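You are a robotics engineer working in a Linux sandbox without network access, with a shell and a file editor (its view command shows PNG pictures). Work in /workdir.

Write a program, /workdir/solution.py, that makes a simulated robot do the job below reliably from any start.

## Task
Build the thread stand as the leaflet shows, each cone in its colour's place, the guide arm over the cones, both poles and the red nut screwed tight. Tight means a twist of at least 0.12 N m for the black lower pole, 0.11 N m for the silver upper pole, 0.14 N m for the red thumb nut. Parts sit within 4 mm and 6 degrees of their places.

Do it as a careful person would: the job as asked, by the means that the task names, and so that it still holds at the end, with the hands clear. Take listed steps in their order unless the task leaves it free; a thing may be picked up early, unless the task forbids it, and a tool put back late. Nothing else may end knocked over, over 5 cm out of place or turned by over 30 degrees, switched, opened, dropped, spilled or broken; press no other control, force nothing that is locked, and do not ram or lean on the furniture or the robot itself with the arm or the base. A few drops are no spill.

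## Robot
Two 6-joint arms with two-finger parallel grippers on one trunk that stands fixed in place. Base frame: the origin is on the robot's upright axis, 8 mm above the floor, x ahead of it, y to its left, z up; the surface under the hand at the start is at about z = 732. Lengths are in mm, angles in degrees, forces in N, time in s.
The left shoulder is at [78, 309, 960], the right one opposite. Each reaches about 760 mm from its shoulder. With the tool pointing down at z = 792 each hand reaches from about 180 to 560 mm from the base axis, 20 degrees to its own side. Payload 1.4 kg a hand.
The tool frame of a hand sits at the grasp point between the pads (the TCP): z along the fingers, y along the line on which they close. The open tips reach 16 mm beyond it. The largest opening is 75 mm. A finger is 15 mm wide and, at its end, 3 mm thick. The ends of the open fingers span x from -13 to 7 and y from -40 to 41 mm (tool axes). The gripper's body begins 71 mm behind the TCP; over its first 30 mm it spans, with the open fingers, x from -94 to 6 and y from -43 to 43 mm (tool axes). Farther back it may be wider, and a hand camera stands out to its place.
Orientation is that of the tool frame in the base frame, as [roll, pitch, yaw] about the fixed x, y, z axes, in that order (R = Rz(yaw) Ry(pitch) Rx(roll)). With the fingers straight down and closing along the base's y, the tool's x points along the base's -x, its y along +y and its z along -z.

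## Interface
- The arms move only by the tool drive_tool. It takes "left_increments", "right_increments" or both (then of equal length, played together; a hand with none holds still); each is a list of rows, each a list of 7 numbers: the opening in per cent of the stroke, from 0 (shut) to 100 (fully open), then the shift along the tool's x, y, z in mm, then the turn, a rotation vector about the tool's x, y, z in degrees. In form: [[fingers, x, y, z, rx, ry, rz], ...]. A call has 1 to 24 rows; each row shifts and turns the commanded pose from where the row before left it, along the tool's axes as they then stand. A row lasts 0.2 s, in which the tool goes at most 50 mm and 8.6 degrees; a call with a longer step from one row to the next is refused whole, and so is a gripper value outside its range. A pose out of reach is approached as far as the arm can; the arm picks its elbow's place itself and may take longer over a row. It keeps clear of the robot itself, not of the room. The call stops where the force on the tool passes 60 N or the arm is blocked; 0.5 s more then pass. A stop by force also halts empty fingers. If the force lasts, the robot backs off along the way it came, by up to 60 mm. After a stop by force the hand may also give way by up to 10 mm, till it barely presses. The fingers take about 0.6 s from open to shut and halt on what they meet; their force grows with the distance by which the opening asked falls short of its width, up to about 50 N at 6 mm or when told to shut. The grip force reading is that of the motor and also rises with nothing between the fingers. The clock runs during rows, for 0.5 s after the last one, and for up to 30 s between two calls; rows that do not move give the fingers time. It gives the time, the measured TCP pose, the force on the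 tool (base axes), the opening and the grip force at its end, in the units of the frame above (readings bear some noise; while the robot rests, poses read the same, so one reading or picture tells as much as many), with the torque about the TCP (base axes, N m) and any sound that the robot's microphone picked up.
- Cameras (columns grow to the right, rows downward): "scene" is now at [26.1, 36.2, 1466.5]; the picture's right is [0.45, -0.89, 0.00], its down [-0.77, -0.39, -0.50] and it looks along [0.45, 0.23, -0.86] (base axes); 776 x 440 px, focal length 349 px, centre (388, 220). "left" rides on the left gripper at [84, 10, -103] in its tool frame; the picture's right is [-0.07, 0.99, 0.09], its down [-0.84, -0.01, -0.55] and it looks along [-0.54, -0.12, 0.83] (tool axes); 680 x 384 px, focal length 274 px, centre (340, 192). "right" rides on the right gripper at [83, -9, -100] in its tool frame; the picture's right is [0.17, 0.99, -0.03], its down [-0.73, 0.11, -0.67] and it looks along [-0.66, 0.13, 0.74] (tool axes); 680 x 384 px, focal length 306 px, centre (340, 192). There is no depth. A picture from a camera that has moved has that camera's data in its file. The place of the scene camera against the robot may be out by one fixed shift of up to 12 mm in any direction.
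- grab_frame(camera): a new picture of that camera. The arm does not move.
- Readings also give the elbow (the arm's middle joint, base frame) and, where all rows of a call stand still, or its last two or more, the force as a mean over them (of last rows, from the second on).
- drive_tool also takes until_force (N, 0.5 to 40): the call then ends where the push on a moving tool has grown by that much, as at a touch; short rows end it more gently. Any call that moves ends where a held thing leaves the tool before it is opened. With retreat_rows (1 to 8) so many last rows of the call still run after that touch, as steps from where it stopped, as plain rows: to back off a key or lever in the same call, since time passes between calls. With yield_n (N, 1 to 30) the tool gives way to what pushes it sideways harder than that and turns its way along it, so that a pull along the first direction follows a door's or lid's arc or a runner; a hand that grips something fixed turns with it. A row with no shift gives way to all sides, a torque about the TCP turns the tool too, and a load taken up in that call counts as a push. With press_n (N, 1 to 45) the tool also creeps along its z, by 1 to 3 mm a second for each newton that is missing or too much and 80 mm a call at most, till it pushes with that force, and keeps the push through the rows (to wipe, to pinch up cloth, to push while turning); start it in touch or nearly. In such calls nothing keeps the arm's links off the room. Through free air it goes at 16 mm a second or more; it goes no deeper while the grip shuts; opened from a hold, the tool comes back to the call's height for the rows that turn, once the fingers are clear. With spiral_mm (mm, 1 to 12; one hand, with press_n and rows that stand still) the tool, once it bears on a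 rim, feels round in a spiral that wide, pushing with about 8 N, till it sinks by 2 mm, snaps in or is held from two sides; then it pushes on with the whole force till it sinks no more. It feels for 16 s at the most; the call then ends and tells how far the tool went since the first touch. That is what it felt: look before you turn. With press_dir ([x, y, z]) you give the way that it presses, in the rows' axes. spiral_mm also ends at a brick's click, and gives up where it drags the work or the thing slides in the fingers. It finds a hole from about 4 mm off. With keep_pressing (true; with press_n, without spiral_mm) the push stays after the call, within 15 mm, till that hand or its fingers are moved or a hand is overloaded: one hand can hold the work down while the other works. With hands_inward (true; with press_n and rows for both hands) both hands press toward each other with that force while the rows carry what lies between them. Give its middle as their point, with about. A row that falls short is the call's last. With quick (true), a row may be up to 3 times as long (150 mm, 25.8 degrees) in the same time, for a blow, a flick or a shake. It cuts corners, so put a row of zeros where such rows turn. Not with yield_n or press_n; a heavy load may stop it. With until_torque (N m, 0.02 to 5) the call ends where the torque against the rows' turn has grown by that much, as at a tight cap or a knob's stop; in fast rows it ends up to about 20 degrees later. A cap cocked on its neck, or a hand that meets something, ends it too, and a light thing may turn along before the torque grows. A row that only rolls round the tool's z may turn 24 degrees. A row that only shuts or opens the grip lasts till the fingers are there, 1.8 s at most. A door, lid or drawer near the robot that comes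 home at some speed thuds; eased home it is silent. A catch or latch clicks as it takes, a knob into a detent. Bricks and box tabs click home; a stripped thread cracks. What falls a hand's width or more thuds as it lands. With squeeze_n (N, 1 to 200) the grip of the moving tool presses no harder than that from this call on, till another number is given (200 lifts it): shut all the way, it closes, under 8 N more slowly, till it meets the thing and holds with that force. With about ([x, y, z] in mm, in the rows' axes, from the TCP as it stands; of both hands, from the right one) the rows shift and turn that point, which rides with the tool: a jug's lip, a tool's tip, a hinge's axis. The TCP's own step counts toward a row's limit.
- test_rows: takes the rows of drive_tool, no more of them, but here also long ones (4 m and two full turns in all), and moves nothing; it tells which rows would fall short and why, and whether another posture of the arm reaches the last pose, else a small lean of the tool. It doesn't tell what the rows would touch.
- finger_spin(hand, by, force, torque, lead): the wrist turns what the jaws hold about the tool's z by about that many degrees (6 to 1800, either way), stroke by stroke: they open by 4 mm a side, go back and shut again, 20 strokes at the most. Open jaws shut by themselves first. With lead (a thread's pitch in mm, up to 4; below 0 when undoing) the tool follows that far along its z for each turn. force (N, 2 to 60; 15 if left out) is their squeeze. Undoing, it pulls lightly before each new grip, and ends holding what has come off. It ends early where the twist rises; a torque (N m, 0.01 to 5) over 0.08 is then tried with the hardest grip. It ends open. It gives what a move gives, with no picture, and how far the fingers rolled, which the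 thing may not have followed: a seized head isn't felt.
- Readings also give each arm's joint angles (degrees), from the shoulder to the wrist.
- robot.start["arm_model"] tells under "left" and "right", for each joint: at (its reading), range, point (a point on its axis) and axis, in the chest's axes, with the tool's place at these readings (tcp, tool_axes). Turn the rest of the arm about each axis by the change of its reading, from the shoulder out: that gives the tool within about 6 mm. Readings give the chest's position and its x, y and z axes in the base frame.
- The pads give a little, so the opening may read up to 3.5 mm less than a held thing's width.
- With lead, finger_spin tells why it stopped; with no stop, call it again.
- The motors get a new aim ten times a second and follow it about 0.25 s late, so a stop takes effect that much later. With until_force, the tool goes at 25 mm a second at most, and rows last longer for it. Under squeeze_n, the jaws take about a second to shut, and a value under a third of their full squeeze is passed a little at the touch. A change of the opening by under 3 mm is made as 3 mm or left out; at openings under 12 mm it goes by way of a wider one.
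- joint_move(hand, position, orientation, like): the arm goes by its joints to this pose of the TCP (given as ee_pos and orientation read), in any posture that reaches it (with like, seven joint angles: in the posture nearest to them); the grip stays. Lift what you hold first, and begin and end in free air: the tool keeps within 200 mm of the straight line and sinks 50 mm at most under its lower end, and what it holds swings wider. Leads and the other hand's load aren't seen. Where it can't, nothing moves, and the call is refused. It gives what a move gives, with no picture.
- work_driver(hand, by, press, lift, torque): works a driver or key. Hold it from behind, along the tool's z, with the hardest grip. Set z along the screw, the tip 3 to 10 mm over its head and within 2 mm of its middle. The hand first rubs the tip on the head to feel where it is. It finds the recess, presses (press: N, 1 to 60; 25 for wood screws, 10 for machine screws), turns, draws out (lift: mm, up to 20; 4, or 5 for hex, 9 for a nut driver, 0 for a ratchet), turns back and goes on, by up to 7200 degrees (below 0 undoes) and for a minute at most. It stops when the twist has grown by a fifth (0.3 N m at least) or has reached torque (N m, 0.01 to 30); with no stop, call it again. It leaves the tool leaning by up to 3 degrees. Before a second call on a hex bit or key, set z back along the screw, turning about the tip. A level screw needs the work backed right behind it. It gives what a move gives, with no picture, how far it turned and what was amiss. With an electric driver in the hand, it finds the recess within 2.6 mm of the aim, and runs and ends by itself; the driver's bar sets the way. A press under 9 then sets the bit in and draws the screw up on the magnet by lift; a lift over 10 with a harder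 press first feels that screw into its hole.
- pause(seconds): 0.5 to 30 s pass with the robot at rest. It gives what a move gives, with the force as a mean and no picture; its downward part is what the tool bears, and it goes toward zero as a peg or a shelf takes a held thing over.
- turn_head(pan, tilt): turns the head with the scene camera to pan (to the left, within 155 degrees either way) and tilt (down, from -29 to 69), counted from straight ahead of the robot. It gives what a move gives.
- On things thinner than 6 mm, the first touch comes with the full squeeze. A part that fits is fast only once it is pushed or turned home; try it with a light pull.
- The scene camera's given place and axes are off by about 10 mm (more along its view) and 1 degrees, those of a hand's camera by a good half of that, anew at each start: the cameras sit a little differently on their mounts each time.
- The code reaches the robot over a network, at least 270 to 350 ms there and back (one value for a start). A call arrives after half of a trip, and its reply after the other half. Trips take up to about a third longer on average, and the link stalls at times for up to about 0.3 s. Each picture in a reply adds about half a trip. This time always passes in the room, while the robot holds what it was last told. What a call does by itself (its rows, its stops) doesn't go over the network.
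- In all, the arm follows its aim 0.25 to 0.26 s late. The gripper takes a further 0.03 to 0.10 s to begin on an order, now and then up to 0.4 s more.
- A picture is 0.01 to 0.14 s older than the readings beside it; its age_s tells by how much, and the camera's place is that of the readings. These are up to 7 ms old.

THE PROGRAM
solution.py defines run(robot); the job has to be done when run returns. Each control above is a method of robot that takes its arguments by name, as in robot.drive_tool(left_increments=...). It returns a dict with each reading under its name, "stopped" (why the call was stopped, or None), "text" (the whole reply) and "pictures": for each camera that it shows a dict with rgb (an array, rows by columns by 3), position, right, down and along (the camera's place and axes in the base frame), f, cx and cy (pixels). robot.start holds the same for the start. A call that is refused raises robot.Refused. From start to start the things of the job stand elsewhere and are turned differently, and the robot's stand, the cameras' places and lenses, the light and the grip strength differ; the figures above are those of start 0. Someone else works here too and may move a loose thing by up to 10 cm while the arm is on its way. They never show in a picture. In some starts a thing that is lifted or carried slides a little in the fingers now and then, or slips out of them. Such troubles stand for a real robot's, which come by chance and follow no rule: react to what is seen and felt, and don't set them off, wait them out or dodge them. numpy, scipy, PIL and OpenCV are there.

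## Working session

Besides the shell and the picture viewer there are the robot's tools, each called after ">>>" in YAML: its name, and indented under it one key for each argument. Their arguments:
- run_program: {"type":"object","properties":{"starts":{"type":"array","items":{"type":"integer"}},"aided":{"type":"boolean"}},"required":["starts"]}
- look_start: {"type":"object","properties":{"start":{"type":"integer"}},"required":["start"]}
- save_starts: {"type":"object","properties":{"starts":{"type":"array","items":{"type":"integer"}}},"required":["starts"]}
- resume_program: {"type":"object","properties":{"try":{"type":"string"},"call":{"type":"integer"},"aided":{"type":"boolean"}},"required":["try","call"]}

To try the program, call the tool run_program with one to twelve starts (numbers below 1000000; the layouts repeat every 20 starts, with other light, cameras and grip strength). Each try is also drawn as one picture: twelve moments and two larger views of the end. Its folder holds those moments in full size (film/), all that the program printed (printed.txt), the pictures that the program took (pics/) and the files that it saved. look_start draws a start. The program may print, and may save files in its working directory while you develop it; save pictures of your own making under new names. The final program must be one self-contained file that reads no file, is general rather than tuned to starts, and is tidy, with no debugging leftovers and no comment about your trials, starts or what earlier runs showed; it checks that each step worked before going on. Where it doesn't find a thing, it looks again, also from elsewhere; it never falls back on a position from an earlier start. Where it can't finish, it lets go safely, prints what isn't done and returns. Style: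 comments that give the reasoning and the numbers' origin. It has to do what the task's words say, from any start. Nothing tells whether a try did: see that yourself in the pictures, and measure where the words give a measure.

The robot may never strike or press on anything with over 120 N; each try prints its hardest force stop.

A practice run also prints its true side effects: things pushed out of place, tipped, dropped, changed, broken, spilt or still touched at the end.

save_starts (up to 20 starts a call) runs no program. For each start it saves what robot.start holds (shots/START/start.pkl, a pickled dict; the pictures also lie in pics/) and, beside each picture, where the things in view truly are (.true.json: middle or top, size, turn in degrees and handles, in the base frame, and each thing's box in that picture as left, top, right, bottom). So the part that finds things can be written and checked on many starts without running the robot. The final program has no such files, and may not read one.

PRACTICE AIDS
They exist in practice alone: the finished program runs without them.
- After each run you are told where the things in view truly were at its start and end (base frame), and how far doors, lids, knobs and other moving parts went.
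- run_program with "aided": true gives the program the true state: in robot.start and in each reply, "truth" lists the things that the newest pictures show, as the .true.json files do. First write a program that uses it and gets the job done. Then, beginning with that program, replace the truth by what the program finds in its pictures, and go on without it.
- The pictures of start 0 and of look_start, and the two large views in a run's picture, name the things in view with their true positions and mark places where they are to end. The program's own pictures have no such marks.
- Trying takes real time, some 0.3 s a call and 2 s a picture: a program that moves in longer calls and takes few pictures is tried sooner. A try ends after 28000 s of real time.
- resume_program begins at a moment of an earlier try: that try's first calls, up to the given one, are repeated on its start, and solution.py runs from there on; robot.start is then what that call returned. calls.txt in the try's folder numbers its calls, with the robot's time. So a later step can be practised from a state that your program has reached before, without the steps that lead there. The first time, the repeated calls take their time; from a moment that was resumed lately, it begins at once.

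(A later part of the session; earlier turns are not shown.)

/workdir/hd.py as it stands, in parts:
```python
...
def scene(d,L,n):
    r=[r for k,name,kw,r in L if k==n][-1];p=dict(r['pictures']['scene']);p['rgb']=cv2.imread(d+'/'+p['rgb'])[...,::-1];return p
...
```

View /workdir/chk0.png

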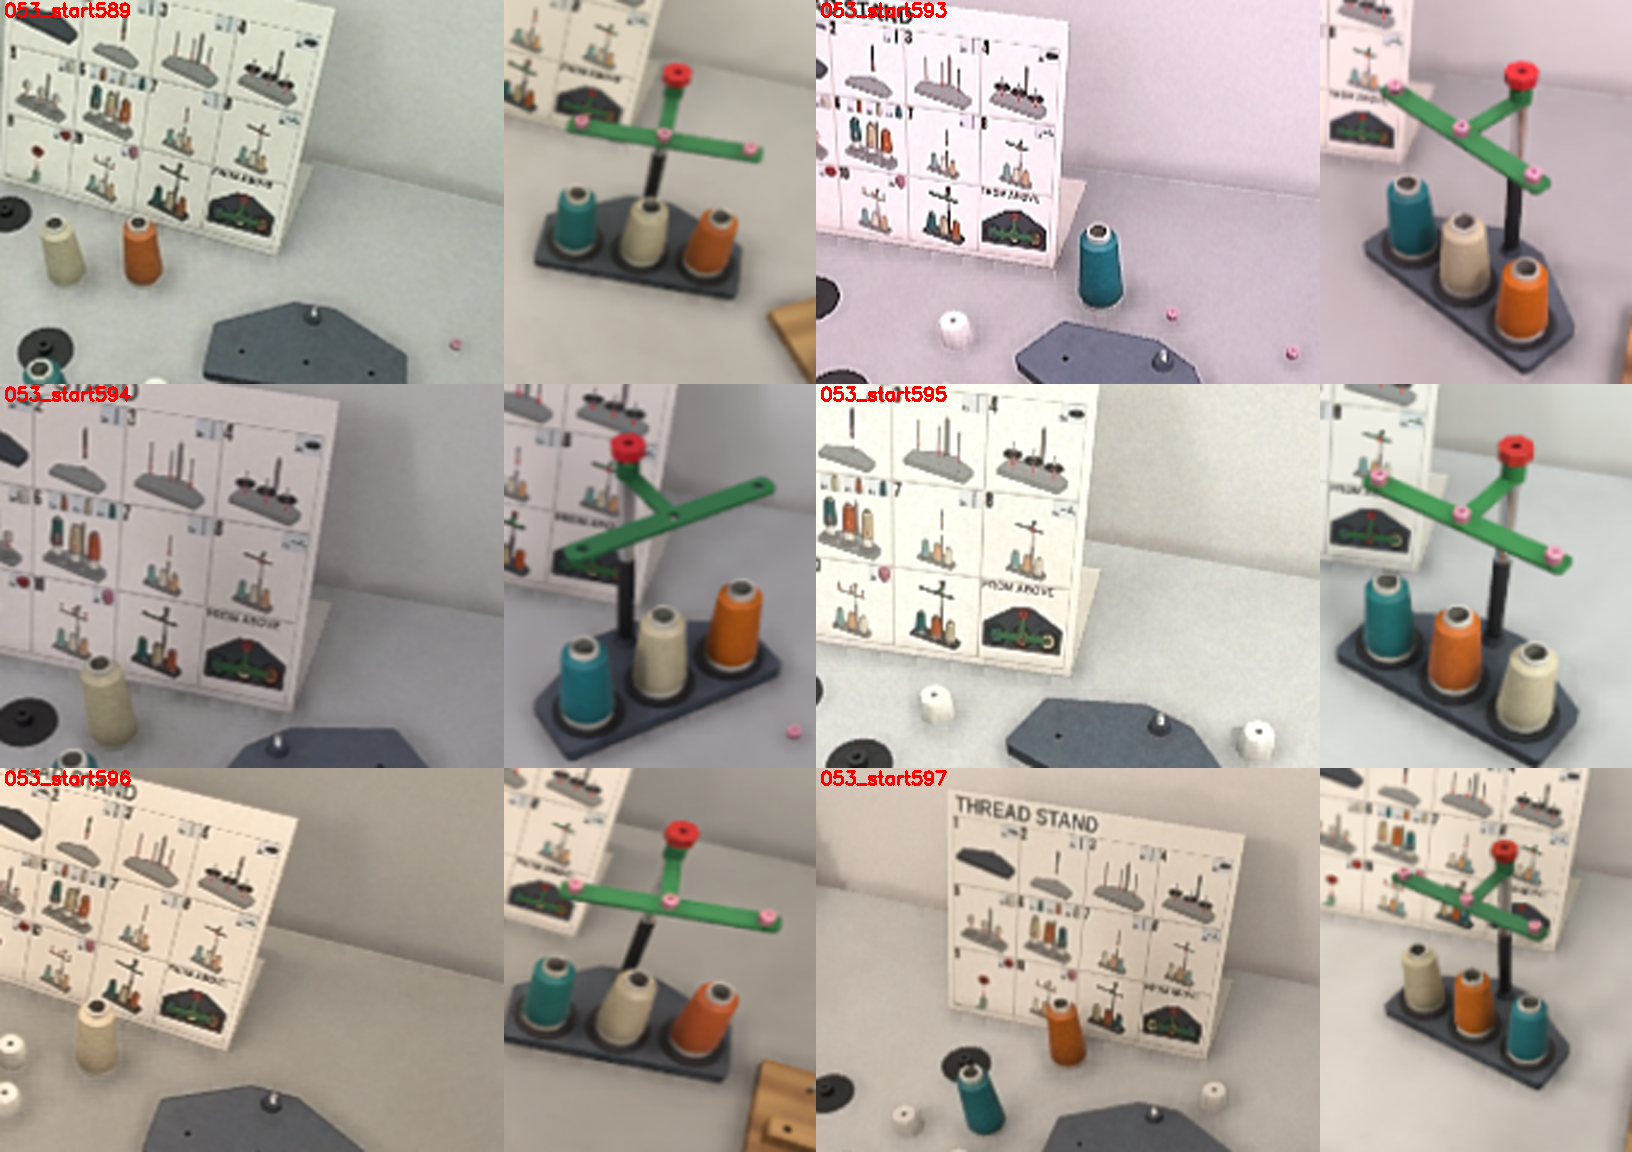

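View /workdir/m.png

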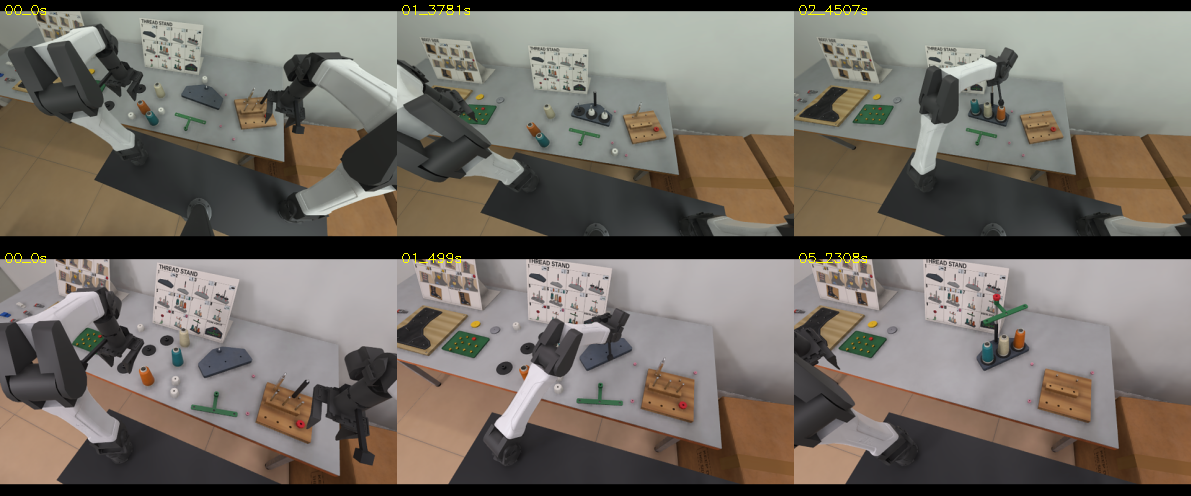

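```bash
cd /workdir; stat -c '%z %n' runs/052_start587 runs/053_start589 runs/053_start594 runs/053_start601 | cut -c1-19,36-; sed -n '1,200p' runs/053_start601/calls.txt | grep -n -i "squeeze" | head -4 | cut -c1-140; sed -n '1,200p' runs/053_start594/calls.txt | grep -n -i "squeeze" | head -4 | cut -c1-140; python3 - <<'EOF'
import cv2,glob,numpy as np
rows=[]
for d,box in (('053_start601',None),('047_start581',None)):
    fs=sorted(glob.glob(f'runs/{d}/pics/*scene.png'),key=lambda f:int(f.split('/')[-1].split('_')[0]))
    pick=[fs[i] for i in (4,6,10)];print([f.split('/')[-1] for f in pick])
    rows.append(np.hstack([cv2.resize(cv2.imread(f)[120:260,330:530],None,fx=2,fy=2,interpolation=cv2.INTER_CUBIC) for f in pick]))
cv2.imwrite('m.png',np.vstack(rows))
c=cv2.imread('chk1.png');cv2.imwrite('chk1s.png',cv2.resize(c,None,fx=0.62,fy=0.62,interpolation=cv2.INTER_AREA))
EOF
```

```text
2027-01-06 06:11:38 runs/052_start587
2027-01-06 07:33:38 runs/053_start589
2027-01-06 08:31:04 runs/053_start594
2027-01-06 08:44:03 runs/053_start601
['059_scene.png', '137_scene.png', '333_scene.png']
['058_scene.png', '132_scene.png', '295_scene.png']
```

View /workdir/m.png

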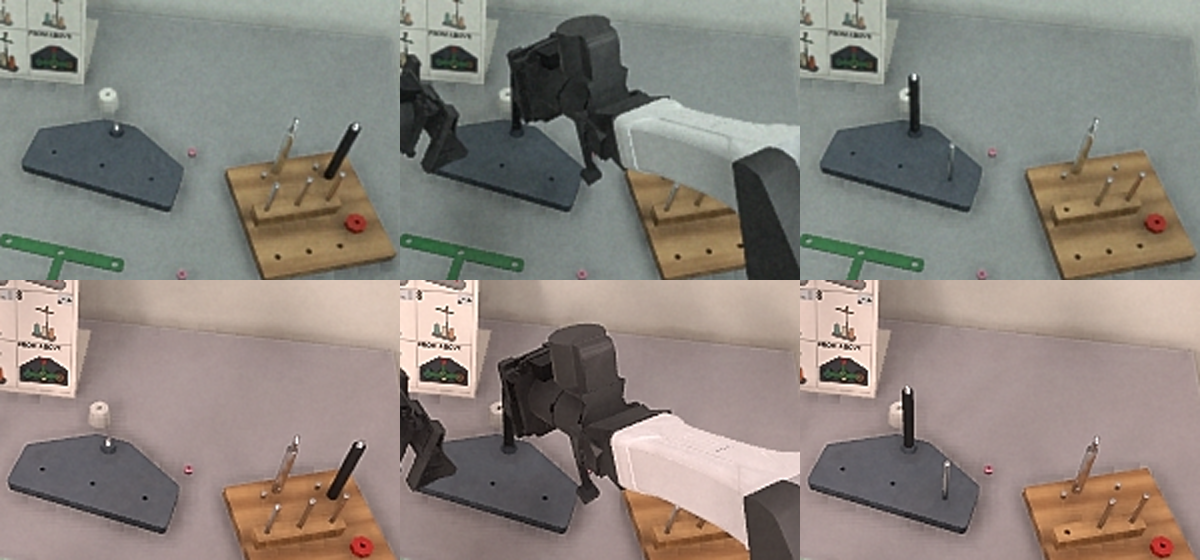

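View /workdir/chk1s.png

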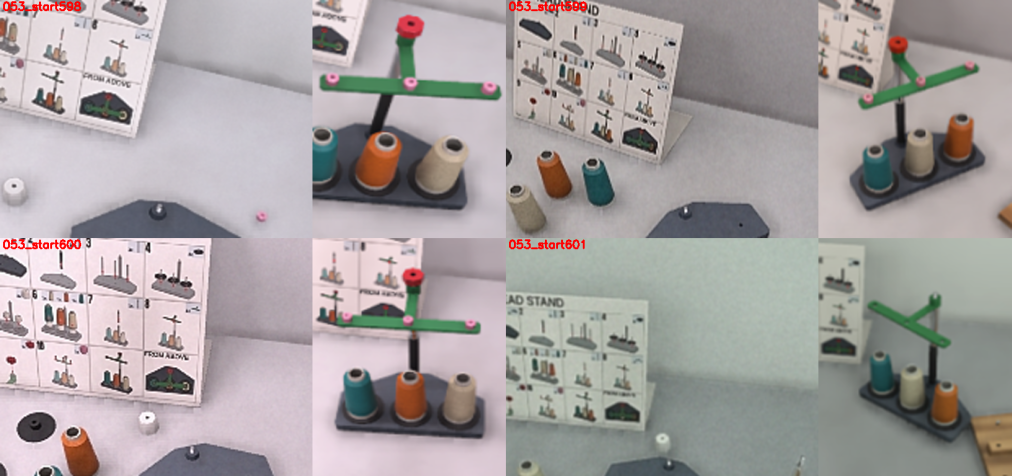

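```bash
cd /workdir && cp new47/solution.py solution.py && cmp solution.py runs/052_start587/solution.py && cmp solution.py runs/047_start590/solution.py && echo "identical to the file of the 11 tries"; grep -nE "^(import|from) " solution.py | cut -d: -f2 | paste -s -d';'; grep -cE "\bopen\(|debug\(|trace\(|imread|pickle" solution.py; cat runs/047_start*/printed.txt | grep -E "Trying|Stopped" | cut -c1-70 | sort | uniq -c; python3 - <<'EOF'
import cv2,glob,numpy as np
n=lambda f:int(f.split('/')[-1].split('_')[0])
fs=[f for f in sorted(glob.glob('runs/053_start601/pics/*scene.png'),key=n) if 333<n(f)<1700]
pick=[fs[int(i)] for i in np.linspace(0,len(fs)-1,8)]
t=[cv2.putText(cv2.resize(cv2.imread(f)[120:260,330:530],None,fx=1.5,fy=1.5,interpolation=cv2.INTER_CUBIC),str(n(f)),(4,14),0,0.5,(0,255,255),1) for f in pick]
cv2.imwrite('m.png',np.vstack([np.hstack(t[:4]),np.hstack(t[4:])]))
EOF
```

```text
identical to the file of the 11 tries
import itertools;from contextlib import suppress;from typing import NamedTuple;import cv2;import numpy as np;from scipy.spatial import ConvexHull, KDTree;from scipy.spatial.transform import Rotation
0
      1 Stopped: no hand can bring the cream cone to its seat. Not done: the c
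      6 Trying again: no hand can bring the cream cone to its seat
      1 Trying again: the centre is no longer where it was
      1 Trying again: the dish is no longer where it was
      1 Trying again: the left arm was stopped: stopped in row 6 (left hand): 
      1 Trying again: the orange cone is no longer where it was
```

View /workdir/m.png

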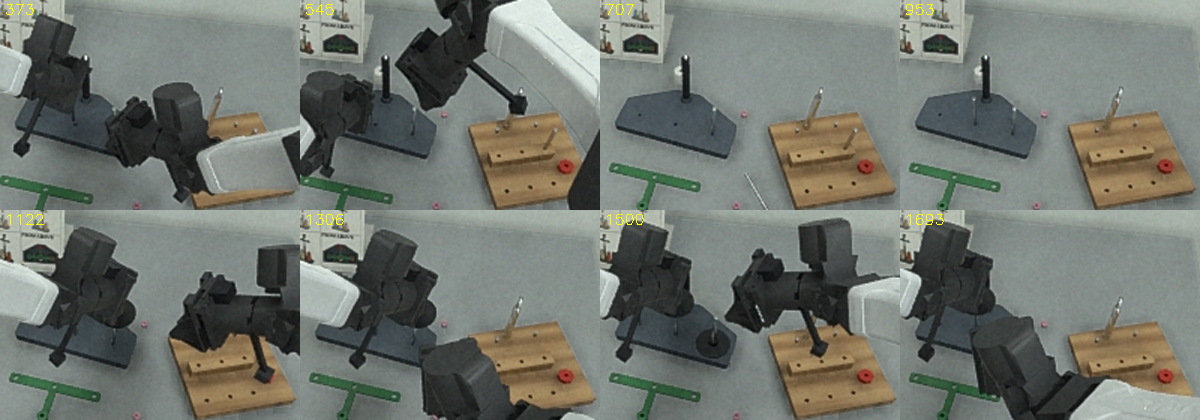

